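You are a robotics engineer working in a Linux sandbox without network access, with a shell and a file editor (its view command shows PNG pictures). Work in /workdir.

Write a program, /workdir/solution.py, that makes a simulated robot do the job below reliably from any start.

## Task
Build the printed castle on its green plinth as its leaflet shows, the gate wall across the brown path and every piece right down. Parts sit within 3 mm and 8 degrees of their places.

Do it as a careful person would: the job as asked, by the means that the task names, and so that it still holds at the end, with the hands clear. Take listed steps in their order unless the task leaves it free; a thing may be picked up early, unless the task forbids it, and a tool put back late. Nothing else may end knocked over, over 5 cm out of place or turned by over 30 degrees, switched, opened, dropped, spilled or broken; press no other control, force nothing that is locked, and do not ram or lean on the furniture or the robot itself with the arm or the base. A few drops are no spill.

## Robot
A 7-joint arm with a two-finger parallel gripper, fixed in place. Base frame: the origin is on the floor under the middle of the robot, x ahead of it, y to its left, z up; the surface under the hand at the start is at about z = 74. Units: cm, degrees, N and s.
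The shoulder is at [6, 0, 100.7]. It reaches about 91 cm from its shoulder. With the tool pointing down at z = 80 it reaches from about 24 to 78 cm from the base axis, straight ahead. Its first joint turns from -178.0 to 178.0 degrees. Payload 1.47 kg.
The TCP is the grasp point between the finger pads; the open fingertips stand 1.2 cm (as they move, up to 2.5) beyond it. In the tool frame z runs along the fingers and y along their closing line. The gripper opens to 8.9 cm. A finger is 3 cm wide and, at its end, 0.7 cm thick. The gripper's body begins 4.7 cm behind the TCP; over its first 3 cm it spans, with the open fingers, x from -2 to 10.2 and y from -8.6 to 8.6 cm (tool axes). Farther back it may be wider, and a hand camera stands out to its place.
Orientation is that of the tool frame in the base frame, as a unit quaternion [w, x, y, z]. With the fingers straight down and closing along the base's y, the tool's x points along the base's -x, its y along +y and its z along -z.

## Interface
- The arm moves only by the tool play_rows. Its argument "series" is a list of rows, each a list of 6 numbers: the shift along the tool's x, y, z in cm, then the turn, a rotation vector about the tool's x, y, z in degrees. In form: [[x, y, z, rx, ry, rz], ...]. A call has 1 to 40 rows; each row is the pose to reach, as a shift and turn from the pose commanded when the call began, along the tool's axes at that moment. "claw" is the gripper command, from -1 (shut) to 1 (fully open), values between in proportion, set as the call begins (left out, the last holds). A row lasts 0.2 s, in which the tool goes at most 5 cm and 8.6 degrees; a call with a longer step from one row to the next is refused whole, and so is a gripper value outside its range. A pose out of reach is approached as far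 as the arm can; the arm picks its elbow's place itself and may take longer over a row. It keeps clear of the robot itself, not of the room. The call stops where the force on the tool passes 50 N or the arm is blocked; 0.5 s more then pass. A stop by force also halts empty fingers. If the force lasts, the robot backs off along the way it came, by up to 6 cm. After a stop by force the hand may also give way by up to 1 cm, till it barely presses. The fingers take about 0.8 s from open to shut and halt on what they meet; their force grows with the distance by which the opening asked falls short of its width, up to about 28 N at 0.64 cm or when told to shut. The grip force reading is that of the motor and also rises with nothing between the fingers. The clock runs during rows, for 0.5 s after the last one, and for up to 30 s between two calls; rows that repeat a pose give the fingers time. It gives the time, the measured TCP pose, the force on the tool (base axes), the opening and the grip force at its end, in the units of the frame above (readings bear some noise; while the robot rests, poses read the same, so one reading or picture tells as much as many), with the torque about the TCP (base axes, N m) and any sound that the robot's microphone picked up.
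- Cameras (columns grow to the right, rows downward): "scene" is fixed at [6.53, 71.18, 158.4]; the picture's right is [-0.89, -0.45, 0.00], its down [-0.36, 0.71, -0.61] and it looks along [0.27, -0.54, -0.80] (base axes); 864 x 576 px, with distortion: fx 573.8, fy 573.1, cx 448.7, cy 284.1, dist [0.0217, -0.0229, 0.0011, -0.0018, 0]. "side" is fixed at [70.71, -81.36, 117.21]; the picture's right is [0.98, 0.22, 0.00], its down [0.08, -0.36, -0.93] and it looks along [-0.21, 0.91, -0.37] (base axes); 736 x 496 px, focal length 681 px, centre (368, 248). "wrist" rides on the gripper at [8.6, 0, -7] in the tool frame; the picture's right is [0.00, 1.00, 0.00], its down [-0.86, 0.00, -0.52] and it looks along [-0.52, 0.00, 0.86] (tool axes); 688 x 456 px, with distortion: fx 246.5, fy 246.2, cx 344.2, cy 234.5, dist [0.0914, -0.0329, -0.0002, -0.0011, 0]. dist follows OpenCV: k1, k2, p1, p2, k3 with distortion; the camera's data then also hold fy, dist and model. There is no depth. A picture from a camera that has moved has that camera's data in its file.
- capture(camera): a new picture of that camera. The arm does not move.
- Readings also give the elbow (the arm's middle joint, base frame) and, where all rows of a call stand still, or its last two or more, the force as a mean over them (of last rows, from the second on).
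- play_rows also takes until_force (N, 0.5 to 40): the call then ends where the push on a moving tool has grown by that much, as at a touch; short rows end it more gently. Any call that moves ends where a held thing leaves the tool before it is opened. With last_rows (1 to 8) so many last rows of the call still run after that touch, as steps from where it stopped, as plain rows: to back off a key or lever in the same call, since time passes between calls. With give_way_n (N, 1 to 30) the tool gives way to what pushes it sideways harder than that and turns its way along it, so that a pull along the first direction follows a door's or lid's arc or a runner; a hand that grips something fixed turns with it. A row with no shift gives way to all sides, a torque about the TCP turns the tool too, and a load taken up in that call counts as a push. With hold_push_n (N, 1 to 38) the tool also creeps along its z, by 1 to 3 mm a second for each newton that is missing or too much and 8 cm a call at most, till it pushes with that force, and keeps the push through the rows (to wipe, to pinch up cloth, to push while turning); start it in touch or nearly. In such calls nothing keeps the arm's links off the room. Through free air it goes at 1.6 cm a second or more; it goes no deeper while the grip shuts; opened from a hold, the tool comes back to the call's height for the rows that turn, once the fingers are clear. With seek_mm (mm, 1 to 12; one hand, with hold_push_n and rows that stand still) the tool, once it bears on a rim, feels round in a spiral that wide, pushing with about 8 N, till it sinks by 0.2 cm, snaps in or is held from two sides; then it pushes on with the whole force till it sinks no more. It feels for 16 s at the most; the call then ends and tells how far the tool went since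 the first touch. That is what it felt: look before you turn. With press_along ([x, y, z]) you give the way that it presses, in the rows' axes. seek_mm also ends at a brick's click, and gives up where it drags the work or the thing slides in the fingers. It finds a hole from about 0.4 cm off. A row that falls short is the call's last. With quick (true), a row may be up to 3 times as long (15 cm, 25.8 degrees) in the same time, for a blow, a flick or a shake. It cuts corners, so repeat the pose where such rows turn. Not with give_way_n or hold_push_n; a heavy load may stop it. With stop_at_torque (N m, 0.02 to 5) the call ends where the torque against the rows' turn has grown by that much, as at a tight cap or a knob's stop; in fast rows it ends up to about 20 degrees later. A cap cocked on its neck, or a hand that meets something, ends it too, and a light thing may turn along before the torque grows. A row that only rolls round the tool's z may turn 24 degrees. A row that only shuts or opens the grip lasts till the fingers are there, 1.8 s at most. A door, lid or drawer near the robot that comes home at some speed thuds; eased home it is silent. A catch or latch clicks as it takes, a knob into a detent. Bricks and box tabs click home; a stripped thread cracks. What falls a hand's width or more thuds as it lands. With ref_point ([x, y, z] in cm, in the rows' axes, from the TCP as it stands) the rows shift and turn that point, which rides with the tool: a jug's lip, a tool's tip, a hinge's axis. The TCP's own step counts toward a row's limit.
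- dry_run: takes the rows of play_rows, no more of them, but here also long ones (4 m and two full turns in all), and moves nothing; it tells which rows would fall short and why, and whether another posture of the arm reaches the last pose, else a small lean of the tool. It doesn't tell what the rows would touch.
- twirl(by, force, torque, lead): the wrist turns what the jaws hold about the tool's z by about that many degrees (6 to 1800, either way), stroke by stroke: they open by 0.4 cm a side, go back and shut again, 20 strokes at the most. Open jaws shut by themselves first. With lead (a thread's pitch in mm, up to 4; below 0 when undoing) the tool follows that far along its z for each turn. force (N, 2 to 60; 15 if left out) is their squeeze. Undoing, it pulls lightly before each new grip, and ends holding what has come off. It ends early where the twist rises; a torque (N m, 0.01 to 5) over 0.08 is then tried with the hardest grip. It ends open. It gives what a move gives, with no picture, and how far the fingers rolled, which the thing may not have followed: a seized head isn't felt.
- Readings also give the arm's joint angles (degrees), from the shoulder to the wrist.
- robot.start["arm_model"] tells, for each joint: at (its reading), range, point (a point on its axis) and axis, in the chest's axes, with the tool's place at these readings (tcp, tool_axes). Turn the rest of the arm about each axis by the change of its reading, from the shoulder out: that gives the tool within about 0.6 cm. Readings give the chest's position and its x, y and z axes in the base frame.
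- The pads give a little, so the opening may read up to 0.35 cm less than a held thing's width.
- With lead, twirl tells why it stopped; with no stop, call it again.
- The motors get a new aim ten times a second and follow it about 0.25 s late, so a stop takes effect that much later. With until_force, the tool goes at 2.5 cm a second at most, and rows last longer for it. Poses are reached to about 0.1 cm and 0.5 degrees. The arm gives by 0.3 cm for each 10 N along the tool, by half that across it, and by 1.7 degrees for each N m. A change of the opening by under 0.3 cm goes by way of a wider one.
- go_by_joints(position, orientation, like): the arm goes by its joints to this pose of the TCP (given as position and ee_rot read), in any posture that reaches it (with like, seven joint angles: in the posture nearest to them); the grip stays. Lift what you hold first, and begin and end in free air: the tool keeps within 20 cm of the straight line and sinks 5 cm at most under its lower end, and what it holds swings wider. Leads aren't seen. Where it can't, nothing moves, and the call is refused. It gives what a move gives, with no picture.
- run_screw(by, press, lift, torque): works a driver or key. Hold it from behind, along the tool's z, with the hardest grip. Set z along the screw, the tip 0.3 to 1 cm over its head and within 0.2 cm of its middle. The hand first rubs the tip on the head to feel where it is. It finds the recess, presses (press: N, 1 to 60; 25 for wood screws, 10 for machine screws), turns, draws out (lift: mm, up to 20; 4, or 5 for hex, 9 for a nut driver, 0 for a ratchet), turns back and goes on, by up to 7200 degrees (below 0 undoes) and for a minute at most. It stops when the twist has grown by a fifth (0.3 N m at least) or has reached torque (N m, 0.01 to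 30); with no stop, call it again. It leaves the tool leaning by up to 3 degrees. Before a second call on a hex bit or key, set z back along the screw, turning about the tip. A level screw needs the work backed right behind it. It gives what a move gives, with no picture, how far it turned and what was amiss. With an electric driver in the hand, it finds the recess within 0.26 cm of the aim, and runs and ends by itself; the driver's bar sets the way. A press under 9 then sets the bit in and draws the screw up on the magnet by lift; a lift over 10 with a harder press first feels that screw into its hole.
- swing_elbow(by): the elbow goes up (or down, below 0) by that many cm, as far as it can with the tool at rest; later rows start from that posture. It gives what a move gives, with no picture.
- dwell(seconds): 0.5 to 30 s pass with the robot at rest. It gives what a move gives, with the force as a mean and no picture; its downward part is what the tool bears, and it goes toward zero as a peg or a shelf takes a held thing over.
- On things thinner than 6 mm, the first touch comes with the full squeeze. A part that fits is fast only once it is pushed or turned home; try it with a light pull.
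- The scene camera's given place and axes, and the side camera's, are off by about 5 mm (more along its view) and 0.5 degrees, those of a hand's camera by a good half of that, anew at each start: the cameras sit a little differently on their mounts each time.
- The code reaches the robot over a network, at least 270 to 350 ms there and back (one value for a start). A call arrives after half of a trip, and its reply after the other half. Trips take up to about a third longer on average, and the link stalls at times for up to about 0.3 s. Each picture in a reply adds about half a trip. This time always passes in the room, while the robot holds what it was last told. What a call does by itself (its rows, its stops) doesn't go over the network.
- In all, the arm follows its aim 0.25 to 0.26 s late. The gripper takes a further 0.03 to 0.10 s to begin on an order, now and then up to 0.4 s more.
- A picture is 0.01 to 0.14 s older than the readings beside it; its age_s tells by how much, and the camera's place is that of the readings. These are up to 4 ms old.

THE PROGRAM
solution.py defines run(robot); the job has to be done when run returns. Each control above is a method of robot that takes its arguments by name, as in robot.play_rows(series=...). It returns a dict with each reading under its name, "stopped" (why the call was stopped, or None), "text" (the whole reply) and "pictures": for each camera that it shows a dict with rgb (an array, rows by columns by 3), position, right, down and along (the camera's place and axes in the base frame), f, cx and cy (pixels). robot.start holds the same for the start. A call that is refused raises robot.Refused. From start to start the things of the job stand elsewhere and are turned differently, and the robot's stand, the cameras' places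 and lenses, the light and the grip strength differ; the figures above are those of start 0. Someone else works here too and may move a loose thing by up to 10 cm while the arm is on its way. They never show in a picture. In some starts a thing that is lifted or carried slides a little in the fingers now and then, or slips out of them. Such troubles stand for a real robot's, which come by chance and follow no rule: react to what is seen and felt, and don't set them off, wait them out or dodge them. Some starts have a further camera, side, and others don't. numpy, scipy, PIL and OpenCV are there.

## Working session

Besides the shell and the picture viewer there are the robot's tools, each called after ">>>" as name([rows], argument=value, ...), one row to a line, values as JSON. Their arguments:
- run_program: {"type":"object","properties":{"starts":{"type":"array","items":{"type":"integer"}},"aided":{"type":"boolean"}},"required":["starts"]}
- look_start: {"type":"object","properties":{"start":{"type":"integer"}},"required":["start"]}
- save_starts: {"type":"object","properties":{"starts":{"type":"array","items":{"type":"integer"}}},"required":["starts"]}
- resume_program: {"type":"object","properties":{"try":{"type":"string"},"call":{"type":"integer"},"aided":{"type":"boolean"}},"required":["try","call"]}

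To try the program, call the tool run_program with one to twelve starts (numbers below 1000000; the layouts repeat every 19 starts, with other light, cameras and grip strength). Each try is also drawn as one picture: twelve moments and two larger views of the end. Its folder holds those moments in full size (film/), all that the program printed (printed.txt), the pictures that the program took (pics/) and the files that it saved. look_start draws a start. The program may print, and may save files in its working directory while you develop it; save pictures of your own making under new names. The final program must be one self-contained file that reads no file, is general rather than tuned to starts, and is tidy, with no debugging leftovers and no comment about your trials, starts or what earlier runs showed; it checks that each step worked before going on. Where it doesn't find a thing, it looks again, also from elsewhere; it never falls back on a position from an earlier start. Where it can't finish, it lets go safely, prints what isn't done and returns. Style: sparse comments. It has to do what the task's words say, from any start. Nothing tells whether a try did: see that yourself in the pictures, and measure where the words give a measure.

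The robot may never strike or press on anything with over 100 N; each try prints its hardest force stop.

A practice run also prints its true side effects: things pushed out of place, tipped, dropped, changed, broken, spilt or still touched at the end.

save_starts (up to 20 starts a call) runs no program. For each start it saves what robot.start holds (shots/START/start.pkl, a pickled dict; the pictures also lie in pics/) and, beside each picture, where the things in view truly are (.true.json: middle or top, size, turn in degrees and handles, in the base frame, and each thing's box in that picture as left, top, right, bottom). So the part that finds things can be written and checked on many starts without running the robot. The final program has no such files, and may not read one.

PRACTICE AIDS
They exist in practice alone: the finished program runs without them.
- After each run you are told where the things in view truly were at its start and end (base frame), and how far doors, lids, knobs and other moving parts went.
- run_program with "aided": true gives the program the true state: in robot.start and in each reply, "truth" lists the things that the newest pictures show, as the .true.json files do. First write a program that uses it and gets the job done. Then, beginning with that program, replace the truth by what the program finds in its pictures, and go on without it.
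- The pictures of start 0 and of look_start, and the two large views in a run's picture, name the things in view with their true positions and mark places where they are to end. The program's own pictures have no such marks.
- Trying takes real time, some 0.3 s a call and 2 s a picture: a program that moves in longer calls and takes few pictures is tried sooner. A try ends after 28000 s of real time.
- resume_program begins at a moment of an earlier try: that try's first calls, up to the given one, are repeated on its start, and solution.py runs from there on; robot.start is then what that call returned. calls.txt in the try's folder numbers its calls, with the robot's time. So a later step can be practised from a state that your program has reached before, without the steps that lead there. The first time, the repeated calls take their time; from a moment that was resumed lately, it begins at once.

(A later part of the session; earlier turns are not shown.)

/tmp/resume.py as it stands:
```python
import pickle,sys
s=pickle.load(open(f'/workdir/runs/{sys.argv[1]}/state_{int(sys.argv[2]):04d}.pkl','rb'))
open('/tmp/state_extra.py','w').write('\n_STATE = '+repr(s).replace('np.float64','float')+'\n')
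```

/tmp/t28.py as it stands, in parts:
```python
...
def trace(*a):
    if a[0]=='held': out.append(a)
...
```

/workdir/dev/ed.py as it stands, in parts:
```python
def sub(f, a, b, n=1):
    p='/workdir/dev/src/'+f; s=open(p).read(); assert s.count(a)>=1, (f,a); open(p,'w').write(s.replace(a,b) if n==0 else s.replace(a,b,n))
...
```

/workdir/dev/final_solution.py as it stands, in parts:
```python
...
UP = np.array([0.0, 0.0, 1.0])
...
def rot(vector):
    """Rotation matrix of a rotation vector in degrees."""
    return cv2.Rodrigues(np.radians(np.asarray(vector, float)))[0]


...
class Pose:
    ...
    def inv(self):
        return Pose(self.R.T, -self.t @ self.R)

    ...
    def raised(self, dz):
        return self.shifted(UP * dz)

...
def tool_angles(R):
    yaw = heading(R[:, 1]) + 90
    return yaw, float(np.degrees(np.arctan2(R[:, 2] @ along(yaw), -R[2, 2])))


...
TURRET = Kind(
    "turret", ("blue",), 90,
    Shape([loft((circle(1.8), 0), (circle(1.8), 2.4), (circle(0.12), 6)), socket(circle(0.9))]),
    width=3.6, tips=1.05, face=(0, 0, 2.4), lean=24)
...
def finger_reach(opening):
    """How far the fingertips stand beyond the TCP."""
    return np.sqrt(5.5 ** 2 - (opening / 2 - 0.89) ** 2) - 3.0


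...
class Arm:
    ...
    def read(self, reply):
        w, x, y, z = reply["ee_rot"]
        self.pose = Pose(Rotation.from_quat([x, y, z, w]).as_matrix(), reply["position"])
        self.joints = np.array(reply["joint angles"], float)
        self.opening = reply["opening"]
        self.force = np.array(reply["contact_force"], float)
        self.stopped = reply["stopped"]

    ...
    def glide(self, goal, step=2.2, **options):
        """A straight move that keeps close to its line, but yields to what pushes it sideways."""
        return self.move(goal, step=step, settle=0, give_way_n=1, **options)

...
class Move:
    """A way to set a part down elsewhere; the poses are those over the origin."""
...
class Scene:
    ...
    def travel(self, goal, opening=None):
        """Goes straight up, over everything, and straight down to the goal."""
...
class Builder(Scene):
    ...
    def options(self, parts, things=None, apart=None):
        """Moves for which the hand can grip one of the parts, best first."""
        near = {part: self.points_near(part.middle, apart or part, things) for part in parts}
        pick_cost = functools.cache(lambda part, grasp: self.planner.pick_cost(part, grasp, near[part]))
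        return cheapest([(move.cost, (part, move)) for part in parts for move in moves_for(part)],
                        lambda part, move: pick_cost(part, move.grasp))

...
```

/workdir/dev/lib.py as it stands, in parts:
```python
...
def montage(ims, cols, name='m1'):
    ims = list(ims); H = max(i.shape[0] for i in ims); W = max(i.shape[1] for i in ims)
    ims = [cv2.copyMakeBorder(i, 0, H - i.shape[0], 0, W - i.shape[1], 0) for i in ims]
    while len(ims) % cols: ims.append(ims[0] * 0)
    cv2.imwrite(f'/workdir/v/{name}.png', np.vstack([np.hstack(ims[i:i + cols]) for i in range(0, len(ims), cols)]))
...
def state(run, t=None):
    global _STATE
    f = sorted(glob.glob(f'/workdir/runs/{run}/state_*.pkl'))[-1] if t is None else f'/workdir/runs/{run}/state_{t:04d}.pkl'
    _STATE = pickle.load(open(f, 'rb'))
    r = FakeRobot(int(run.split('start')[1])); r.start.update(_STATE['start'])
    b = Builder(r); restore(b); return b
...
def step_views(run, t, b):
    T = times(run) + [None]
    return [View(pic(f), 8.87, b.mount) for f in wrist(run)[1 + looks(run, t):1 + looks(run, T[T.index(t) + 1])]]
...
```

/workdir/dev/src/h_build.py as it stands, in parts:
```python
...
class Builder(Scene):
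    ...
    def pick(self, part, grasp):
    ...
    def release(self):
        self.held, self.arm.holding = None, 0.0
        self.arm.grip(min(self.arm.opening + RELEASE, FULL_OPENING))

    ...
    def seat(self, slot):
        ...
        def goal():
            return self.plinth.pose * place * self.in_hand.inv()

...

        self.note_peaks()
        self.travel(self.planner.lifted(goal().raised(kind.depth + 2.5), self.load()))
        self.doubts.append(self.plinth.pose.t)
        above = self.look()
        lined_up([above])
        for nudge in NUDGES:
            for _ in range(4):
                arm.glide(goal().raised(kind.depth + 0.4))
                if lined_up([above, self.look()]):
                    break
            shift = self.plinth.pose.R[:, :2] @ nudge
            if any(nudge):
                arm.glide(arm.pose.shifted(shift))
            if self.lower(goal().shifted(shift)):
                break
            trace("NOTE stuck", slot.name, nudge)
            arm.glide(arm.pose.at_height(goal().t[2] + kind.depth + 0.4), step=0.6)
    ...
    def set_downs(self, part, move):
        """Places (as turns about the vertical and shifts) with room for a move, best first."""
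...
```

```bash
cd /workdir && sed -n 305,345p runs/038_start450/trace.txt | cut -c1-330; echo; grep -n "dump 0173" runs/038_start444/trace.txt; awk '/dump 0173/{on=1} /dump 02[2-9]/{on=0} on' runs/038_start444/trace.txt | cut -c1-220 | head -70
```

```text
 372 castle <40.19 35.26 74.00 yaw -41.5 tilt 0.0> 0.67 0.82 701
 372 error [-0.04, -0.01, 1.37] [0.08, -0.22, 0.11]
 374 play 1 [29.42, 34.52, 81.14] [0.08, 0.04, 0.32] {'give_way_n': 1, 'until_force': 4} t=253.1 F=[-1.2, 0.3, 0.7] op=4.39 g=28 q=[68, 2, -12, 147, -9, 23, 30] stop=stopped in row 1: the force on the tool changed by as much as was asked; the commanded pose now lies on the row's line, as far along as the tool got ["stopped in ro
 374 push 4 [0.08, 0.04, 0.1] [-1.2, 0.3, 0.7]
 374 seated tower [0.02, 0.07, 0.1] [-1.1, -0.57, 0.7]
 376 play 3 [29.5, 34.56, 81.46] [0.0, 0.0, 0.0] {'claw': 0.2604284103720407} t=254.8 F=[-0.4, 0.1, 1.2] op=5.58 g=0 q=[68, 2, -12, 147, -9, 23, 30] stop=None ['mean force: [0.05, 0.12, 0.0]']
 377 play 3 [29.5, 34.56, 86.46] [0.03, 0.07, -0.02] {} t=256.2 F=[-0.7, 0.9, -0.2] op=5.58 g=0 q=[68, -6, -11, 145, -9, 32, 30] stop=None 
 378 look <29.50 34.63 86.43 yaw 34.3 tilt 170.3>
 378 stays tower 0.72 284 [0.08, 0.07, 0.15] [0.03, 0.03, -0.07]
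 378 dump 0256
 379 STEP tower 6.48 <24.29 72.72 74.00 yaw -34.2 tilt 0.0> [90.00 10.00] 6.60
 380 play 3 [29.5, 34.63, 88.63] [0.02, -0.08, -0.0] {} t=258.6 F=[0.9, 0.3, 1.4] op=5.58 g=0 q=[67, -9, -10, 144, -9, 37, 30] stop=None 
 382 play 14 [24.18, 72.55, 86.87] [-0.04, -0.13, 0.27] {'claw': 0.4881623449830894} t=262.4 F=[0.8, 0.1, -0.3] op=6.62 g=0 q=[77, 60, -1, 44, -3, 67, 22] stop=None ['mean force: [0.08, 0.35, 0.19]']
 384 look <24.10 72.43 87.11 yaw 55.5 tilt 170.0>
 384 confirm tower 0.74 [-0.0, -0.02, 0.0] 0.34
 387 play 3 [24.17, 72.53, 79.77] [0.05, -0.01, -0.13] {'until_force': 5} t=267.0 F=[-0.6, -0.2, -0.6] op=6.62 g=0 q=[77, 64, 0, 49, -3, 58, 22] stop=None 
 388 look <24.15 72.53 79.62 yaw 56.0 tilt 170.0>
 388 confirm tower 0.62 [-0.0, 0.0, 0.0] -0.04
 388 miss [-0.05, -0.01, 0.14]
 389 play 3 [24.15, 72.53, 79.62] [0.02, -0.03, 0.01] {'claw': -1.0} t=269.5 F=[0.6, 0.2, -0.7] op=4.37 g=28 q=[77, 64, -1, 50, -4, 57, 22] stop=None ['mean force: [-0.01, 0.17, 0.12]']
 391 look <24.10 72.50 79.61 yaw 56.4 tilt 169.8>
 391 gripped 0.65 [0.01, 0.01, -0.03] [0.1, -0.01, -0.53]
 399 play 40 [40.91, 25.82, 92.23] [0.28, 0.14, 0.1] {} t=279.1 F=[-0.2, -0.4, -0.8] op=4.37 g=28 q=[46, -9, -11, 137, 1, 43, -14] stop=None 
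 401 play 3 [40.69, 24.53, 92.23] [-0.12, -0.08, 0.05] {} t=280.5 F=[-0.2, -0.5, -1.2] op=4.37 g=28 q=[46, -12, -11, 141, 0, 42, -15] stop=None ['mean force: [0.12, -0.15, -1.19]']
 403 look <40.52 24.47 92.26 yaw 49.3 tilt 169.8>
 403 held tower [0.67 0.64 0.53] [0.0, 0.0, 0.03] [-0.0, 0.0, -0.03] 
 403 castle <40.18 35.34 74.00 yaw -41.6 tilt 0.0> 0.72 0.84 281
 403 error [-0.01, -0.15, 11.1] [0.28, -0.02, 0.32]
 405 play 5 [40.65, 24.6, 82.56] [0.14, -0.06, 2.78] {'give_way_n': 1} t=283.4 F=[-0.8, 0.6, 4.0] op=2.07 g=4 q=[46, -3, -11, 145, 4, 29, -17] stop=stopped in row 5: the force on the tool passed its limit at 50 N (the readings are from after the stop); the commanded pose is now the measured one ['stops so far: 1, the hardest at 
 405 TROUBLE slip tower <40.94 24.68 79.78 yaw -41.7 tilt 0.1>
 405 dump 0283
 407 play 3 [40.79, 24.54, 88.62] [-0.1, -0.13, -0.05] {} t=285.0 F=[0.6, -0.6, -1.2] op=1.99 g=28 q=[45, -8, -11, 143, 2, 36, -16] stop=None ['stops so far: 1, the hardest at 50 N']
 409 play 16 [37.24, 27.01, 90.4] [0.06, 0.14, -0.11] {'claw': 1.0} t=289.0 F=[-0.6, 1.3, 0.0] op=8.89 g=0 q=[52, -6, -11, 134, -1, 51, -103] stop=None ['mean force: [0.09, -0.01, 0.13]', 'stops so far: 1, the hardest at 50 N']
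 411 look <37.23 27.16 90.25 yaw 144.9 tilt 179.8>
 412 play 3 [37.41, 26.28, 90.32] [0.02, -0.04, -0.0] {} t=291.1 F=[-0.2, -0.5, -0.4] op=8.89 g=0 q=[49, -7, -12, 136, 6, 51, -90] stop=None ['stops so far: 1, the hardest at 50 N']
 415 play 15 [37.97, 22.55, 90.63] [0.02, -0.03, 0.04] {'claw': 1.0} t=295.1 F=[-0.4, 0.4, 0.4] op=8.89 g=0 q=[30, -25, 8, 165, 13, 10, -9] stop=None ['mean force: [-0.06, -0.08, -0.21]', 'stops so far: 1, the hardest at 50 N']
 417 look <37.94 22.51 90.66 yaw 35.0 tilt 150.1>
 418 play 3 [41.77, 25.23, 90.5] [0.02, 0.02, -0.03] {} t=297.3 F=[0.0, -0.1, 0.2] op=8.89 g=0 q=[22, -9, 13, 141, 3, 36, -3] stop=None ['stops so far: 1, the hardest at 50 N']
 419 play 4 [44.32, 27.03, 90.4] [-0.11, 0.07, 0.09] {'claw': 1.0} t=299.1 F=[0.5, -1.2, -0.3] op=8.89 g=0 q=[22, 4, 14, 123, -1, 53, 1] stop=None ['mean force: [0.05, 0.07, 0.08]', 'stops so far: 1, the hardest at 50 N']
 421 look <44.16 27.11 90.47 yaw 35.3 tilt 179.8>
 422 play 3 [43.82, 25.79, 90.45] [0.19, -0.04, 0.01] {} t=301.1 F=[0.2, -0.4, -0.2] op=8.89 g=0 q=[21, 2, 13, 125, -1, 53, 21] stop=None ['stops so far: 1, the hardest at 50 N']

176: 259 dump 0173
 259 dump 0173
 259 STEP tower 5.73 <17.86 50.17 74.00 yaw 10.0 tilt 0.0> [0.00 0.00] 6.60
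 260 play 3 [56.59, 39.8, 88.42] [-0.34, 0.27, 0.04] {} t=175.6 F=[-0.6, 0.2, -0.6] op=5.58 g=0 q=[34, 39, 6, 76, -4, 66, -4] stop=None 
 262 play 14 [17.86, 50.17, 86.64] [0.03, -0.45, -0.25] {'claw': 0.4881623449830894} t=179.2 F=[-0.1, 0.7, 1.2] op=6.58 g=0 q=[65, 15, 12, 116, -4, 49, 69] stop=None ['mean force: [-0.63, -0.21, -0.35]']
 264 look <17.97 49.68 86.36 yaw 10.2 tilt 179.9>
 264 confirm tower 0.76 [0.03, -0.06, 0.0] -0.67
 265 play 2 [17.89, 50.11, 86.64] [-0.08, 0.09, 0.14] {} t=181.1 F=[0.1, 0.1, 0.0] op=6.58 g=0 q=[65, 16, 12, 115, -4, 50, 71] stop=None 
 267 play 3 [17.89, 50.11, 79.54] [0.04, 0.26, 0.09] {'until_force': 5} t=185.0 F=[-0.2, 0.8, 0.6] op=6.58 g=0 q=[66, 23, 11, 117, -7, 40, 72] stop=None 
 270 look <18.00 50.35 79.61 yaw 9.2 tilt 179.9>
 270 confirm tower 0.69 [-0.0, -0.03, 0.0] 0.14
 270 miss [0.16, -0.24, -0.07]
 272 play 3 [18.0, 50.35, 79.61] [-0.02, 0.05, -0.02] {'claw': -1.0} t=187.4 F=[0.6, 0.1, -0.3] op=4.37 g=28 q=[66, 24, 11, 117, -7, 40, 72] stop=None ['mean force: [0.17, 0.19, 0.11]']
 273 look <18.03 50.39 79.59 yaw 9.2 tilt 179.6>
 273 gripped 0.67 [-0.0, 0.02, -0.01] [0.02, -0.27, 0.01]
 283 play 39 [45.82, 29.4, 91.52] [-0.44, -0.05, 0.23] {} t=196.8 F=[-0.8, -0.1, -0.9] op=4.40 g=28 q=[32, 7, 5, 117, -1, 56, -7] stop=None ['mean force: [-0.21, -0.27, -0.8]']
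 285 look <45.43 29.33 91.75 yaw 44.8 tilt 179.7>
 286 held tower [0.29 0.33 0.24] [0.0, -0.0, -1.29] [-0.0, -0.0, -0.11] SLID
 286 TROUBLE the tower can't be lined up with its seat
 286 dump 0196
 291 play 16 [50.22, 51.25, 91.17] [-0.1, -0.06, 0.21] {} t=201.7 F=[0.1, -0.2, -0.8] op=4.40 g=27 q=[47, 47, 5, 57, -4, 76, 6] stop=None ['mean force: [0.18, -0.03, -1.05]']
 293 play 5 [50.22, 51.25, 81.6] [0.03, -0.01, -0.06] {} t=203.6 F=[0.6, -0.4, -0.8] op=4.40 g=28 q=[46, 52, 5, 66, -4, 63, 6] stop=None 
 295 look <50.31 51.23 81.51 yaw 44.8 tilt 179.7>
 296 held tower [0.27 0.37 0.43] [-0.21, -0.2, -1.63] [0.21, -0.05, 2.19] SLID
 297 play 2 [50.45, 51.46, 81.82] [0.01, 0.06, 0.04] {} t=205.6 F=[0.8, 0.3, -1.2] op=4.40 g=27 q=[46, 53, 5, 63, -4, 65, 8] stop=None 
 299 play 2 [50.45, 51.46, 80.02] [0.1, 0.03, 1.34] {'until_force': 2.5} t=207.2 F=[0.2, -0.2, 0.4] op=4.40 g=28 q=[46, 53, 5, 63, -4, 65, 8] stop=stopped in row 1: the force on the tool changed by as much as was asked; 
 301 play 3 [50.55, 51.49, 81.36] [-0.01, 0.01, 0.01] {'claw': 0.2626832018038334} t=208.8 F=[0.1, 0.9, 0.1] op=5.59 g=0 q=[46, 53, 5, 63, -4, 65, 8] stop=None ['mean force: [-0.08, 0.05, 0.12]']
 301 dump 0208
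 303 play 4 [50.54, 51.5, 88.04] [-0.1, 0.01, 0.13] {} t=210.7 F=[-0.7, 0.3, 0.1] op=5.59 g=0 q=[46, 50, 5, 58, -4, 73, 8] stop=None 
 305 play 17 [52.21, 47.32, 90.4] [-0.09, -0.09, -0.19] {'claw': 1.0} t=214.9 F=[0.6, -0.7, 0.2] op=8.88 g=0 q=[54, 43, -13, 67, 9, 71, 102] stop=None ['mean force: [0.35, 0.16, 0.44]']
 307 look <52.18 47.17 90.18 yaw -61.0 tilt 179.9>
 308 play 3 [51.36, 47.45, 90.26] [0.07, 0.14, 0.08] {} t=216.9 F=[0.1, 1.2, 0.0] op=8.88 g=0 q=[55, 42, -11, 69, 2, 70, 86] stop=None 
 310 play 15 [47.84, 48.48, 90.63] [0.07, -0.04, 0.05] {'claw': 1.0} t=220.7 F=[-0.5, 0.2, -0.9] op=8.88 g=0 q=[40, 20, 9, 113, -9, 17, 6] stop=None ['mean force: [-0.13, -0.08, 0.09]']
 312 look <47.98 48.42 90.65 yaw 49.3 tilt 150.2>
 313 play 5 [50.39, 51.44, 91.03] [-0.14, 0.01, -0.03] {'claw': 1.0} t=223.1 F=[0.1, 0.2, 0.3] op=8.88 g=0 q=[42, 33, 10, 86, -8, 46, 4] stop=None ['mean force: [0.01, 0.27, 0.15]']
 315 look <50.29 51.40 90.95 yaw 49.3 tilt 164.8>
 316 play 3 [49.5, 51.66, 90.85] [-0.12, 0.15, 0.09] {} t=225.5 F=[-0.7, -0.3, 0.0] op=8.88 g=0 q=[37, 36, 16, 82, -6, 52, -17] stop=None 
 319 play 15 [46.06, 52.64, 90.4] [0.17, -0.05, -0.02] {'claw': 1.0} t=229.4 F=[-0.2, 0.2, -0.2] op=8.88 g=0 q=[35, 46, 30, 66, -22, 74, -96] stop=None ['mean force: [-0.35, 0.06, 0.0]']
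 321 look <46.22 52.54 90.32 yaw 159.1 tilt 179.9>
 321 stays turret 0.93 220 [0.01, -0.07, -0.0] [-0.02, 0.12, -0.2]
 321 stays turret 0.96 197 [0.03, -0.02, 0.01] [0.18, 0.24, 0.01]
 321 stays tower 0.87 549 [0.08, 0.04, -0.0] [0.11, -0.02, -0.65]
 321 stays battlement 0.79 1010 [0.1, 0.01, -0.03] [0.62, -0.37, 0.11]
 321 stays battlement 0.70 710 [0.03, -0.07, 0.03] [-0.21, 0.18, -0.91]
 321 stays battlement 0.83 617 [0.01, 0.01, 0.02] [0.25, 0.41, -0.48]
 321 stays battlement 0.77 1132 [0.02, -0.07, 0.0] [-0.56, 0.37, -0.14]
 321 stays tower 0.79 798 [0.09, 0.06, -0.0] [0.19, -0.02, 3.7]
```

```bash
cd /workdir && awk '/dump 0726/{on=1} /dump 075/{on=0} on' runs/038_start449/trace.txt | cut -c1-260 | head -30; echo; awk '/dump 0857/{on=1} /dump 088/{on=0} on' runs/037_start441/trace.txt | cut -c1-260 | head -30; grep -h "NOTE move turret" runs/0[123]*/trace.txt | grep -v "tilt 0.0> 0" | cut -c1-200
```

```text
 930 dump 0726
 932 NOTE move turret <22.01 60.85 75.80 yaw 159.2 tilt 90.0> 0 2.00 [159.21 -34.00] [-20.00 48.00] <34.31 42.14 74.25 yaw -20.0 tilt 8.0>
 935 play 3 [18.31, 56.45, 88.57] [0.13, -0.22, 0.07] {} t=731.4 F=[-1.1, -0.8, -0.5] op=8.88 g=0 q=[74, 26, 12, 98, -25, 60, -74] stop=None 
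 936 play 5 [19.54, 61.79, 86.91] [0.12, 0.05, -0.13] {'claw': 0.21758737316798205} t=733.3 F=[0.5, -0.3, -0.5] op=5.41 g=0 q=[86, 48, 5, 67, -35, 81, -59] stop=None ['mean force: [0.23, 0.13, -0.03]']
 937 play 3 [19.54, 61.79, 82.95] [-0.09, 0.12, -0.16] {} t=734.7 F=[0.3, 0.0, -0.6] op=5.41 g=0 q=[86, 51, 4, 68, -36, 78, -57] stop=None 
 939 look <19.43 61.95 82.78 yaw 159.3 tilt 145.8>
 939 confirm turret 0.89 [-0.01, 0.0, 0.0] 0.04
 941 play 3 [19.53, 61.79, 77.04] [-0.03, -0.17, 0.07] {'until_force': 5} t=738.8 F=[-0.9, -1.1, 0.8] op=5.41 g=0 q=[86, 55, 4, 70, -38, 72, -54] stop=None 
 942 look <19.48 61.67 77.07 yaw 159.3 tilt 145.8>
 943 confirm turret 0.60 [-0.1, 0.05, 0.0] -0.04
 943 miss [-0.11, -0.14, 0.04]
 944 play 3 [19.48, 61.67, 77.07] [0.02, -0.09, 0.09] {'claw': -1.0} t=741.1 F=[-0.2, -0.8, 2.0] op=3.61 g=28 q=[86, 55, 4, 70, -37, 73, -54] stop=None ['mean force: [0.08, -0.04, 1.3]']
 946 look <19.44 61.62 77.14 yaw 159.5 tilt 145.7>
 946 gripped 0.77 [-0.01, 0.0, 0.01] [-0.07, -0.18, -0.0]
 956 play 32 [32.12, 45.36, 89.32] [0.1, -0.07, 0.33] {} t=749.1 F=[-0.8, -0.4, -0.8] op=3.61 g=28 q=[85, 8, -16, 127, -52, 39, 103] stop=None 
 960 play 6 [33.44, 42.46, 89.31] [-0.0, -0.04, -0.04] {} t=751.2 F=[0.6, 0.2, 0.9] op=3.61 g=28 q=[93, 17, -19, 118, -50, 62, 125] stop=None ['mean force: [-0.09, -0.08, -0.21]']
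 962 play 6 [33.44, 42.46, 78.94] [-0.06, 0.15, -0.3] {} t=753.6 F=[0.1, -0.2, 0.1] op=0.02 g=23 q=[91, 31, -18, 117, -52, 52, 135] stop=stopped in row 6: the held thing left the tool; the commanded pose is now the measured one ['heard: thud', 'stopped in row 
 962 TROUBLE slip turret <34.23 42.29 75.95 yaw -19.8 tilt 8.2>

1169 dump 0857
1170 NOTE move turret <32.80 44.10 75.80 yaw 180.0 tilt 90.0> 0 2.00 [180.00 -34.00] [-20.00 48.00] <29.41 44.24 74.25 yaw -20.0 tilt 8.0>
1172 play 3 [28.24, 44.37, 88.27] [0.02, 0.19, 0.05] {} t=861.1 F=[0.0, -0.7, 0.8] op=8.92 g=0 q=[77, 8, -7, 124, -26, 45, -88] stop=None 
1174 play 4 [30.16, 44.1, 86.91] [-0.0, -0.12, 0.09] {'claw': 0.21758737316798205} t=862.8 F=[0.7, 0.4, 0.0] op=5.37 g=0 q=[80, 10, -9, 128, -50, 42, -71] stop=None ['mean force: [0.32, -0.25, -0.24]']
1175 play 3 [30.16, 44.1, 82.95] [0.08, 0.03, 0.03] {} t=864.3 F=[0.8, 0.0, 0.7] op=5.37 g=0 q=[79, 15, -9, 128, -54, 38, -66] stop=None 
1177 look <30.20 44.10 82.98 yaw 180.0 tilt 145.8>
1177 confirm turret 0.98 [-0.06, -0.02, -0.0] 0.02
1179 play 3 [30.1, 44.08, 77.04] [0.07, 0.03, 0.08] {'until_force': 5} t=868.5 F=[1.1, 0.4, 1.3] op=5.37 g=0 q=[79, 23, -10, 127, -60, 32, -58] stop=None 
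1181 look <30.12 44.05 77.12 yaw -179.9 tilt 146.2>
1181 confirm turret 0.90 [0.0, -0.02, 0.0] -0.02
1181 miss [-0.06, -0.01, -0.05]
1183 play 3 [30.12, 44.05, 77.12] [0.04, 0.05, 0.02] {'claw': -1.0} t=871.1 F=[-0.4, -0.1, -0.6] op=3.51 g=21 q=[79, 23, -10, 127, -60, 32, -58] stop=None ['mean force: [-0.11, -0.25, 0.17]']
1185 look <30.12 44.05 77.12 yaw -179.9 tilt 146.2>
1185 gripped 0.93 [0.03, 0.02, -0.03] [-0.0, -0.11, -0.0]
1197 play 32 [28.9, 44.46, 88.69] [-0.08, 0.09, -0.15] {} t=879.0 F=[-0.9, 0.1, 0.0] op=3.51 g=20 q=[77, 2, -11, 136, -46, 26, 81] stop=None 
1201 play 9 [28.54, 44.58, 88.48] [0.03, -0.01, -0.07] {} t=881.7 F=[-0.6, 0.2, -1.2] op=3.51 g=20 q=[92, 20, -11, 114, -48, 67, 129] stop=None ['mean force: [-0.04, -0.04, -0.46]']
1204 play 5 [28.54, 44.58, 78.99] [0.04, 0.07, 0.21] {} t=884.3 F=[-0.4, -0.7, -0.4] op=0.01 g=16 q=[90, 31, -11, 114, -51, 59, 138] stop=stopped in row 5: the held thing left the tool; the commanded pose is now the measured one ['stopped in row 5: the held th
1204 TROUBLE slip turret <29.47 44.31 76.47 yaw -20.0 tilt 7.7>
2372 NOTE move turret <22.52 51.98 76.63 yaw -89.6 tilt 114.6> 0 5.57 [-85.02 -33.75] [-20.00 56.87] <20.95 48.02 74.73 yaw -8.2 tilt 24.0>
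1115 NOTE move turret <40.77 63.48 76.64 yaw -118.4 tilt 114.9> 1 8.04 [61.60 14.17] [0.00 -10.78] <32.80 44.10 75.80 yaw 180.0 tilt 90.0>
1170 NOTE move turret <32.80 44.10 75.80 yaw 180.0 tilt 90.0> 0 2.00 [180.00 -34.00] [-20.00 48.00] <29.41 44.24 74.25 yaw -20.0 tilt 8.0>
1229 NOTE move turret <21.30 47.94 75.80 yaw 166.3 tilt 90.0> 0 2.00 [166.29 -34.00] [0.00 48.00] <21.68 47.60 74.25 yaw 0.0 tilt 8.0>
 932 NOTE move turret <22.01 60.85 75.80 yaw 159.2 tilt 90.0> 0 2.00 [159.21 -34.00] [-20.00 48.00] <34.31 42.14 74.25 yaw -20.0 tilt 8.0>
```

```bash
cd /workdir && ls runs | tr '\n' ' ' | cut -c1-1500; cat > /tmp/g1.py <<'E'
exec(open('/workdir/dev/lib.py').read())
b=state('038_start449',726)
p=[p for p in b.loose if not p.standing][0]
print(p.pose.R, p.pose.t)
for i,(c,part,m) in enumerate(itertools.islice(b.options([p]),12)):
    g=m.grasp; tip=g.held(UP*finger_reach(g.width)); 
    print(round(c,2),round(g.cost,2),m.left,'tip',tip,'x',g.held.R[:,0],'z',g.held.R[:,2],np.round(tool_angles((p.pose*g.tool).R)),np.round(tool_angles((m.released*g.held).R)))
run='038_start449'
V=step_views(run,726,b)
montage([cv2.resize(v.rgb[...,::-1].astype(np.uint8),None,fx=1,fy=1) for v in V[:3]],3)
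E
python3 /tmp/g1.py
```

```text
002_start0 003_start0 004_start0 005_start0 006_start1 006_start13 006_start14 006_start16 006_start3 006_start4 006_start8 006_start9 007_start0 007_start1 007_start2 007_start3 007_start4 007_start5 007_start6 007_start7 007_start8 007_start9 008_start0 008_start1 008_start5 009_start0 009_start2 009_start3 009_start4 009_start5 009_start6 009_start7 009_start8 010_start3 011_start0 011_start10 011_start12 011_start3 011_start4 011_start5 011_start7 011_start8 012_start0 012_start1 012_start10 012_start11 012_start2 012_start5 012_start8 012_start9 013_start101 013_start102 013_start103 013_start104 013_start13 013_start14 013_start15 013_start16 013_start17 013_start18 013_start28 013_start30 014_start190 014_start191 014_start192 014_start193 014_start194 014_start196 014_start197 014_start199 014_start203 014_start204 014_start205 014_start207 015_start204 016_start190 017_start204 018_start204 019_start204 020_start204 021_start190 022_start204 023_start204 024_start204 025_start204 026_start204 027_start204 028_start209 028_start223 029_start223 030_start400 030_start401 030_start402 030_start403 030_start404 030_start405 030_start406 030_start407 030_start408 030_start409 030_start410 030_start411 031_start412 031_start413 031_start414 031_start415 031_start416 031_start417 031_start418 031_start422 031_start424 031_start429 031_start430 031_start431 036_start415 037_start1034 037_start1040 037_start1042 037_start1052 037_start1055 037_start1060 037_start1068 037_star
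[[-0.   -0.35 -0.93]
 [ 0.   -0.93  0.35]
 [-1.   -0.    0.  ]] [22.01 60.85 75.8 ]
3.75 0.48 0 tip [0.77 0.   1.28] x [0.56 0.   0.83] z [ 0.83  0.   -0.56] [159. -34.] [ 0. 48.]
3.89 0.62 0 tip [0.8  0.   1.87] x [0.56 0.   0.83] z [ 0.83  0.   -0.56] [159. -34.] [ 0. 48.]
3.89 0.62 0 tip [0.52 0.   1.45] x [0.56 0.   0.83] z [ 0.83  0.   -0.56] [159. -34.] [ 0. 48.]
4.16 0.48 0 tip [0.77 0.   1.28] x [0.56 0.   0.83] z [ 0.83  0.   -0.56] [159. -34.] [ 0. 40.]
4.18 1.43 0 tip [0.13 0.   1.08] x [0.67 0.   0.74] z [ 0.74  0.   -0.67] [159. -42.] [ 0. 40.]
4.24 0.56 0 tip [0.49 0.   0.87] x [0.56 0.   0.83] z [ 0.83  0.   -0.56] [159. -34.] [ 0. 40.]
4.24 0.24 0 tip [0.86 0.   1.36] x [0.44 0.   0.9 ] z [ 0.9   0.   -0.44] [159. -26.] [ 0. 56.]
4.3 0.62 0 tip [0.8  0.   1.87] x [0.56 0.   0.83] z [ 0.83  0.   -0.56] [159. -34.] [ 0. 56.]
4.3 0.62 0 tip [0.52 0.   1.45] x [0.56 0.   0.83] z [ 0.83  0.   -0.56] [159. -34.] [ 0. 56.]
4.3 0.62 0 tip [0.8  0.   1.87] x [0.56 0.   0.83] z [ 0.83  0.   -0.56] [159. -34.] [ 0. 40.]
4.3 0.62 0 tip [0.52 0.   1.45] x [0.56 0.   0.83] z [ 0.83  0.   -0.56] [159. -34.] [ 0. 40.]
4.32 1.25 0 tip [0.31 0.   0.88] x [-0.72  0.   -0.69] z [ 0.69  0.   -0.72] [-21.  46.] [  0. -36.]
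```

View /workdir/v/m1.png

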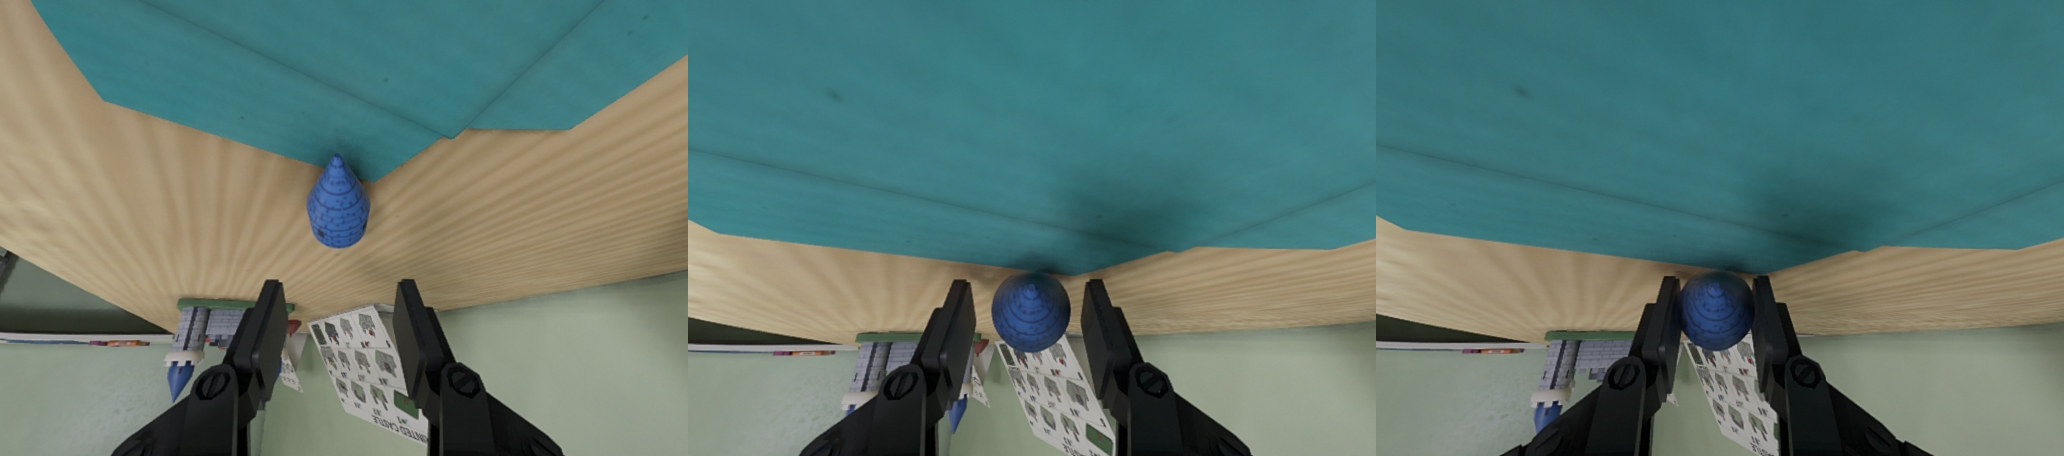

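```bash
cd /workdir && cat dev/drop.py; grep -l "turret" runs/0[12]*/trace.txt | while read f; do echo $f $(grep -c "move turret\|shift turret" $f); done | grep -v " 0$"; grep -n "STEP turret\|dump" runs/038_start452/trace.txt | sed -n 14,30p; grep -c . runs/038_start452/calls.txt
```

```text
_P = 0.4
_move = Arm.move
def _dropping(self, *goals, step=4.5, **options):
    if not hasattr(self, "rng"):
        self.rng = np.random.default_rng(int(abs(sum(self.robot.start["joint angles"])) * 1000) + _SEED); self.calm = 0
    if self.holding and step == CARRY_STEP and len(goals) > 3:
        self.calm -= 1
        if self.calm < 0 and self.rng.random() < _P:
            self.calm = 2
            poses = [self.pose]
            for goal in goals:
                poses += self.line(poses[-1], goal, step)
            k = self.rng.integers(min(8, len(poses) - 1), len(poses))
            self.play(poses[1:k + 1])
            if self.rng.random() < 0.6:
                turn = rot(along(self.rng.uniform(0, 360), self.rng.uniform(5, 25)))
                _move(self, Pose(turn @ self.pose.R, self.pose.t + UP))
            self.holding = 0.0
            self.play([self.pose] * 5, min(self.opening + 3, 8.87))
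            trace("NOTE dev drop", k, len(poses))
            raise Slip("dev")
    return _move(self, *goals, step=step, **options)
Arm.move = _dropping
_SEED = 0
runs/013_start13/trace.txt 1
runs/014_start191/trace.txt 1
515: 663 dump 0476
546: 701 dump 0507
547: 703 STEP turret 5.85 <33.68 34.03 74.00 yaw 87.0 tilt 0.0> [-33.75 0.00] 5.80
577: 736 dump 0537
578: 738 STEP turret 7.10 <38.16 52.71 74.00 yaw 71.1 tilt 0.0> [-11.25 0.00] 5.80
608: 771 dump 0567
609: 772 STEP turret 7.74 <41.46 58.95 74.00 yaw 28.1 tilt 0.0> [11.25 0.00] 5.80
639: 805 dump 0597
640: 806 STEP turret 8.77 <17.85 51.28 74.00 yaw 61.8 tilt 0.0> [33.75 0.00] 5.80
672: 845 dump 0632
694: 879 dump 0665
725: 916 dump 0692
756: 953 dump 0722
787: 993 dump 0753
434
```

```bash
cd /workdir && python3 - <<'E'
exec(open('dev/ed.py').read())
sub('h_build.py','''                arm.glide(goal().raised(kind.depth + 0.4))
                if lined_up''','''                if arm.glide(goal().raised(kind.depth + 0.4), until_force=8):
                    arm.move(arm.pose.raised(1))
                if lined_up''')
E
python3 /tmp/resume.py 038_start452 507 && cat >> /tmp/state_extra.py <<'E'

_build = Builder.build
def _topple(self):
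    for part in [p for p in self.loose if p.kind is TURRET]:
        try:
            for _, _, move in self.options([part]):
                if tool_angles(move.grasp.held.R)[1] > 39 and np.linalg.norm(move.grasp.held.t[:2]) < 1.2: break
            lie = Pose(rot(move.grasp.held.R[:, 1] * -85), UP * 2.6)
            m = Move(move.grasp, 0, 0, lie, lie)
            _, place = next(self.set_downs(part, m))
            self.pick(part, move.grasp)
            self.travel(place * lie * self.in_hand.inv())
            part.pose = place * lie
            self.loose.append(part)
            self.release()
            self.doubts.append(part.middle)
        except Trouble as t:
            trace("TROUBLE dev", t); self.held = None
    _build(self)
Builder.build = _topple
E
dev/mk.sh /tmp/state_extra.py; awk '$2>504 && $2<512' runs/038_start452/calls.txt
```

```text
2224 solution.py
284 504.6 s play_rows
285 506.4 s play_rows
286 507.8 s play_rows
287 508.1 s capture
288 511.2 s play_rows
```

>>> resume_program(try="038_start452", call=287)

```text
start 452: the program ran to its end; ended at 1156 s after 334 calls; force stops 0; side effects: none; picture: runs/039_start452/film.png
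truly, at the start (base frame, cm): castle plinth middle [54.9, 22.9, 75.3], turned -46.0 degrees; round tower middle [30.8, 21.3, 77.9], turned -90.0 degrees; tower battlement middle [22.5, 40.2, 75.2], turned 68.0 degrees; pointed turret middle [38.1, 52.6, 77.0], turned -109.0 degrees; round tower middle [44.4, 33.7, 77.9], turned 130.0 degrees; tower battlement middle [50.8, 41.5, 75.2], turned -21.0 degrees; pointed turret middle [33.6, 33.9, 77.0], turned 86.0 degrees; round tower middle [22.1, 28.9, 77.9], turned 119.0 degrees; tower battlement middle [53.0, 57.2, 75.2], turned -98.0 degrees; pointed turret middle [17.8, 51.2, 77.0], turned -29.0 degrees; round tower middle [38.4, 13.6, 77.9], turned -98.0 degrees; tower battlement middle [43.9, 47.5, 75.2], turned -22.0 degrees; pointed turret middle [41.4, 58.9, 77.0], turned 27.0 degrees; plain wall middle [62.5, -0.8, 76.6], turned -46.0 degrees; plain wall middle [73.0, 11.3, 76.6], turned 142.0 degrees; plain wall middle [65.8, 4.2, 76.6], turned 155.0 degrees
truly, at the end (base frame, cm): castle plinth middle [54.9, 22.9, 75.3], turned -46.0 degrees; round tower middle [44.3, 23.0, 79.5], turned -136.0 degrees; tower battlement middle [44.4, 23.0, 83.8], turned 44.0 degrees; pointed turret middle [55.1, 33.6, 87.1], turned -46.0 degrees; round tower middle [65.5, 22.8, 79.5], turned 134.0 degrees; tower battlement middle [65.6, 22.8, 83.8], turned -90.0 degrees; pointed turret middle [65.6, 22.8, 87.1], turned 39.0 degrees; round tower middle [54.8, 12.3, 79.5], turned 133.0 degrees; tower battlement middle [54.8, 12.3, 83.8], turned -91.0 degrees; pointed turret middle [44.4, 23.1, 87.1], turned -136.0 degrees; round tower middle [55.1, 33.5, 79.5], turned -46.0 degrees; tower battlement middle [55.1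, 33.5, 83.8], turned -91.0 degrees; pointed turret middle [54.9, 12.3, 87.1], turned -46.0 degrees; plain wall middle [60.2, 17.6, 78.2], turned 44.0 degrees; plain wall middle [60.3, 28.1, 78.2], turned 134.0 degrees; plain wall middle [49.8, 28.3, 78.2], turned -136.0 degrees
The castle stands.
```

```bash
cd /workdir && grep -E "NOTE|TROUBLE|STEP|found|SLID|seated" runs/039_start452/trace.txt | cut -c1-200; grep -A4 "error \[.*, [0-9]*[5-9]\.[0-9]*\] " runs/039_start452/trace.txt | cut -c1-200 | head -30
```

```text
 493 found turret <38.08 34.88 75.80 yaw 40.2 tilt 90.0> 0.00
 495 found turret <20.69 49.67 76.64 yaw -161.0 tilt 114.8> 0.00
 496 found turret <27.84 59.48 76.63 yaw 146.6 tilt 114.6> 0.00
 498 found turret <32.18 46.44 75.80 yaw 9.8 tilt 90.0> 0.00
 536 NOTE move turret <38.08 34.88 75.80 yaw 40.2 tilt 90.0> 0 2.00 [40.23 -34.00] [0.00 48.00] <37.08 35.00 74.25 yaw 0.0 tilt 8.0>
 584 NOTE move turret <32.18 46.44 75.80 yaw 9.8 tilt 90.0> 0 2.00 [9.83 -34.00] [140.00 48.00] <36.42 48.03 74.25 yaw 140.0 tilt 8.0>
 629 NOTE move turret <20.69 49.67 76.64 yaw -161.0 tilt 114.8> 0 5.26 [-38.55 -33.99] [-20.00 56.78] <21.65 48.02 74.73 yaw -55.8 tilt 24.0>
 672 found turret <21.17 48.13 74.00 yaw 177.1 tilt 0.0> 0.00
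 673 NOTE move turret <27.84 59.48 76.63 yaw 146.6 tilt 114.6> 0 5.42 [150.55 -33.92] [-20.00 56.72] <27.95 59.22 74.73 yaw -9.7 tilt 24.0>
 726 found turret <28.34 59.27 74.00 yaw 58.1 tilt 0.0> 0.00
 728 STEP turret 5.58 <37.50 35.00 74.00 yaw 18.0 tilt 0.0> [56.25 0.00] 5.80
 760 seated turret [0.08, -0.07, 0.05] [-0.06, -0.92, 3.5]
 768 STEP turret 6.84 <36.10 48.30 74.00 yaw 130.0 tilt 0.0> [-78.75 0.00] 5.80
 802 seated turret [0.04, -0.05, 0.08] [0.08, -0.49, -0.1]
 809 STEP turret 8.10 <21.17 48.13 74.00 yaw 177.1 tilt 0.0> [258.75 0.00] 5.80
 838 seated turret [0.07, -0.01, 0.07] [0.22, -0.63, 0.4]
 843 STEP turret 8.56 <28.34 59.27 74.00 yaw 58.1 tilt 0.0> [-11.25 0.00] 5.80
 884 seated turret [0.08, -0.01, 0.07] [-0.34, -1.07, 0.9]
 889 STEP storey 8.20 <75.28 19.25 74.00 yaw 19.2 tilt 0.0> [0.00 10.00] 6.80
 925 seated storey [0.1, -0.06, 0.08] [0.11, -3.18, 5.5]
 931 STEP roof 7.36 <76.64 -4.93 74.00 yaw 63.2 tilt 0.0> [270.00 0.00] 7.40
 969 seated roof [0.1, -0.1, 0.07] [0.22, -0.49, -0.3]
 975 STEP flag 8.40 <71.90 -13.63 74.00 yaw 168.6 tilt 0.0> [180.00 0.00] 3.70
1014 seated flag [0.1, -0.01, 0.05] [-0.3, 1.41, 3.1]
 791 error [-0.02, -0.06, 8.59] [-0.36, -0.05, 0.03]
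 795 play 4 [55.04, 33.54, 88.68] [0.03, -0.07, -0.02] {'give_way_n': 1, 'until_force': 8} t=945.5 F=[-0.9, 0.2, -0.7] op=3.52 g=27 q=[33, 28, 2, 92, -1, 60, -21] stop=None 
 797 look <55.08 33.59 88.67 yaw 55.6 tilt 179.8>
 797 held turret [0.82 0.79 0.68] [0.0, 0.0, 0.0] [0.0, -0.0, 0.0] 
 797 castle <54.97 22.94 74.00 yaw -45.7 tilt 0.0> 0.66 0.73 319
--
 829 error [0.05, 0.02, 8.51] [-0.12, 0.18, 0.14]
 833 play 4 [44.28, 23.05, 88.76] [-0.04, -0.01, 0.04] {'give_way_n': 1, 'until_force': 8} t=978.9 F=[-0.1, -0.1, -0.7] op=3.50 g=28 q=[30, 2, 2, 129, 0, 50, -2] stop=None 
 834 look <44.27 23.11 88.76 yaw 32.6 tilt 179.9>
 834 held turret [0.90 0.87 0.74] [0.0, 0.0, 0.01] [0.0, -0.0, -0.0] 
 835 castle <54.98 22.92 74.00 yaw -45.8 tilt 0.0> 0.70 0.93 122
--
 866 error [0.22, 0.13, 8.46] [0.09, -0.12, 0.41]
 870 play 4 [54.87, 12.44, 88.81] [0.03, -0.03, 0.06] {'give_way_n': 1, 'until_force': 8} t=1014.8 F=[-1.2, -0.2, 0.4] op=3.52 g=28 q=[14, 12, 0, 116, 0, 52, -19] stop=None 
 871 look <54.90 12.50 88.79 yaw 32.9 tilt 179.9>
 872 held turret [0.93 0.90 0.77] [0.0, -0.0, -0.01] [0.0, -0.0, -0.0] 
 872 castle <54.95 22.97 74.00 yaw -45.8 tilt 0.0> 0.73 0.97 121
--
 956 error [0.09, 0.04, 6.69] [0.07, -0.1, -0.16]
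 961 play 3 [55.0, 23.07, 89.51] [-0.01, -0.13, -0.04] {'give_way_n': 1, 'until_force': 8} t=1082.5 F=[0.2, 0.1, -1.0] op=5.19 g=28 q=[17, 18, 9, 107, -3, 56, -16] stop=None 
 963 look <54.99 23.05 89.48 yaw 43.7 tilt 180.0>
 964 held roof [0.66 0.63 0.57] [0.0, 0.0, 0.0] [0.0, 0.0, 0.01] 
 964 castle <54.95 22.98 74.00 yaw -45.8 tilt 0.0> 0.69 0.75 202
```

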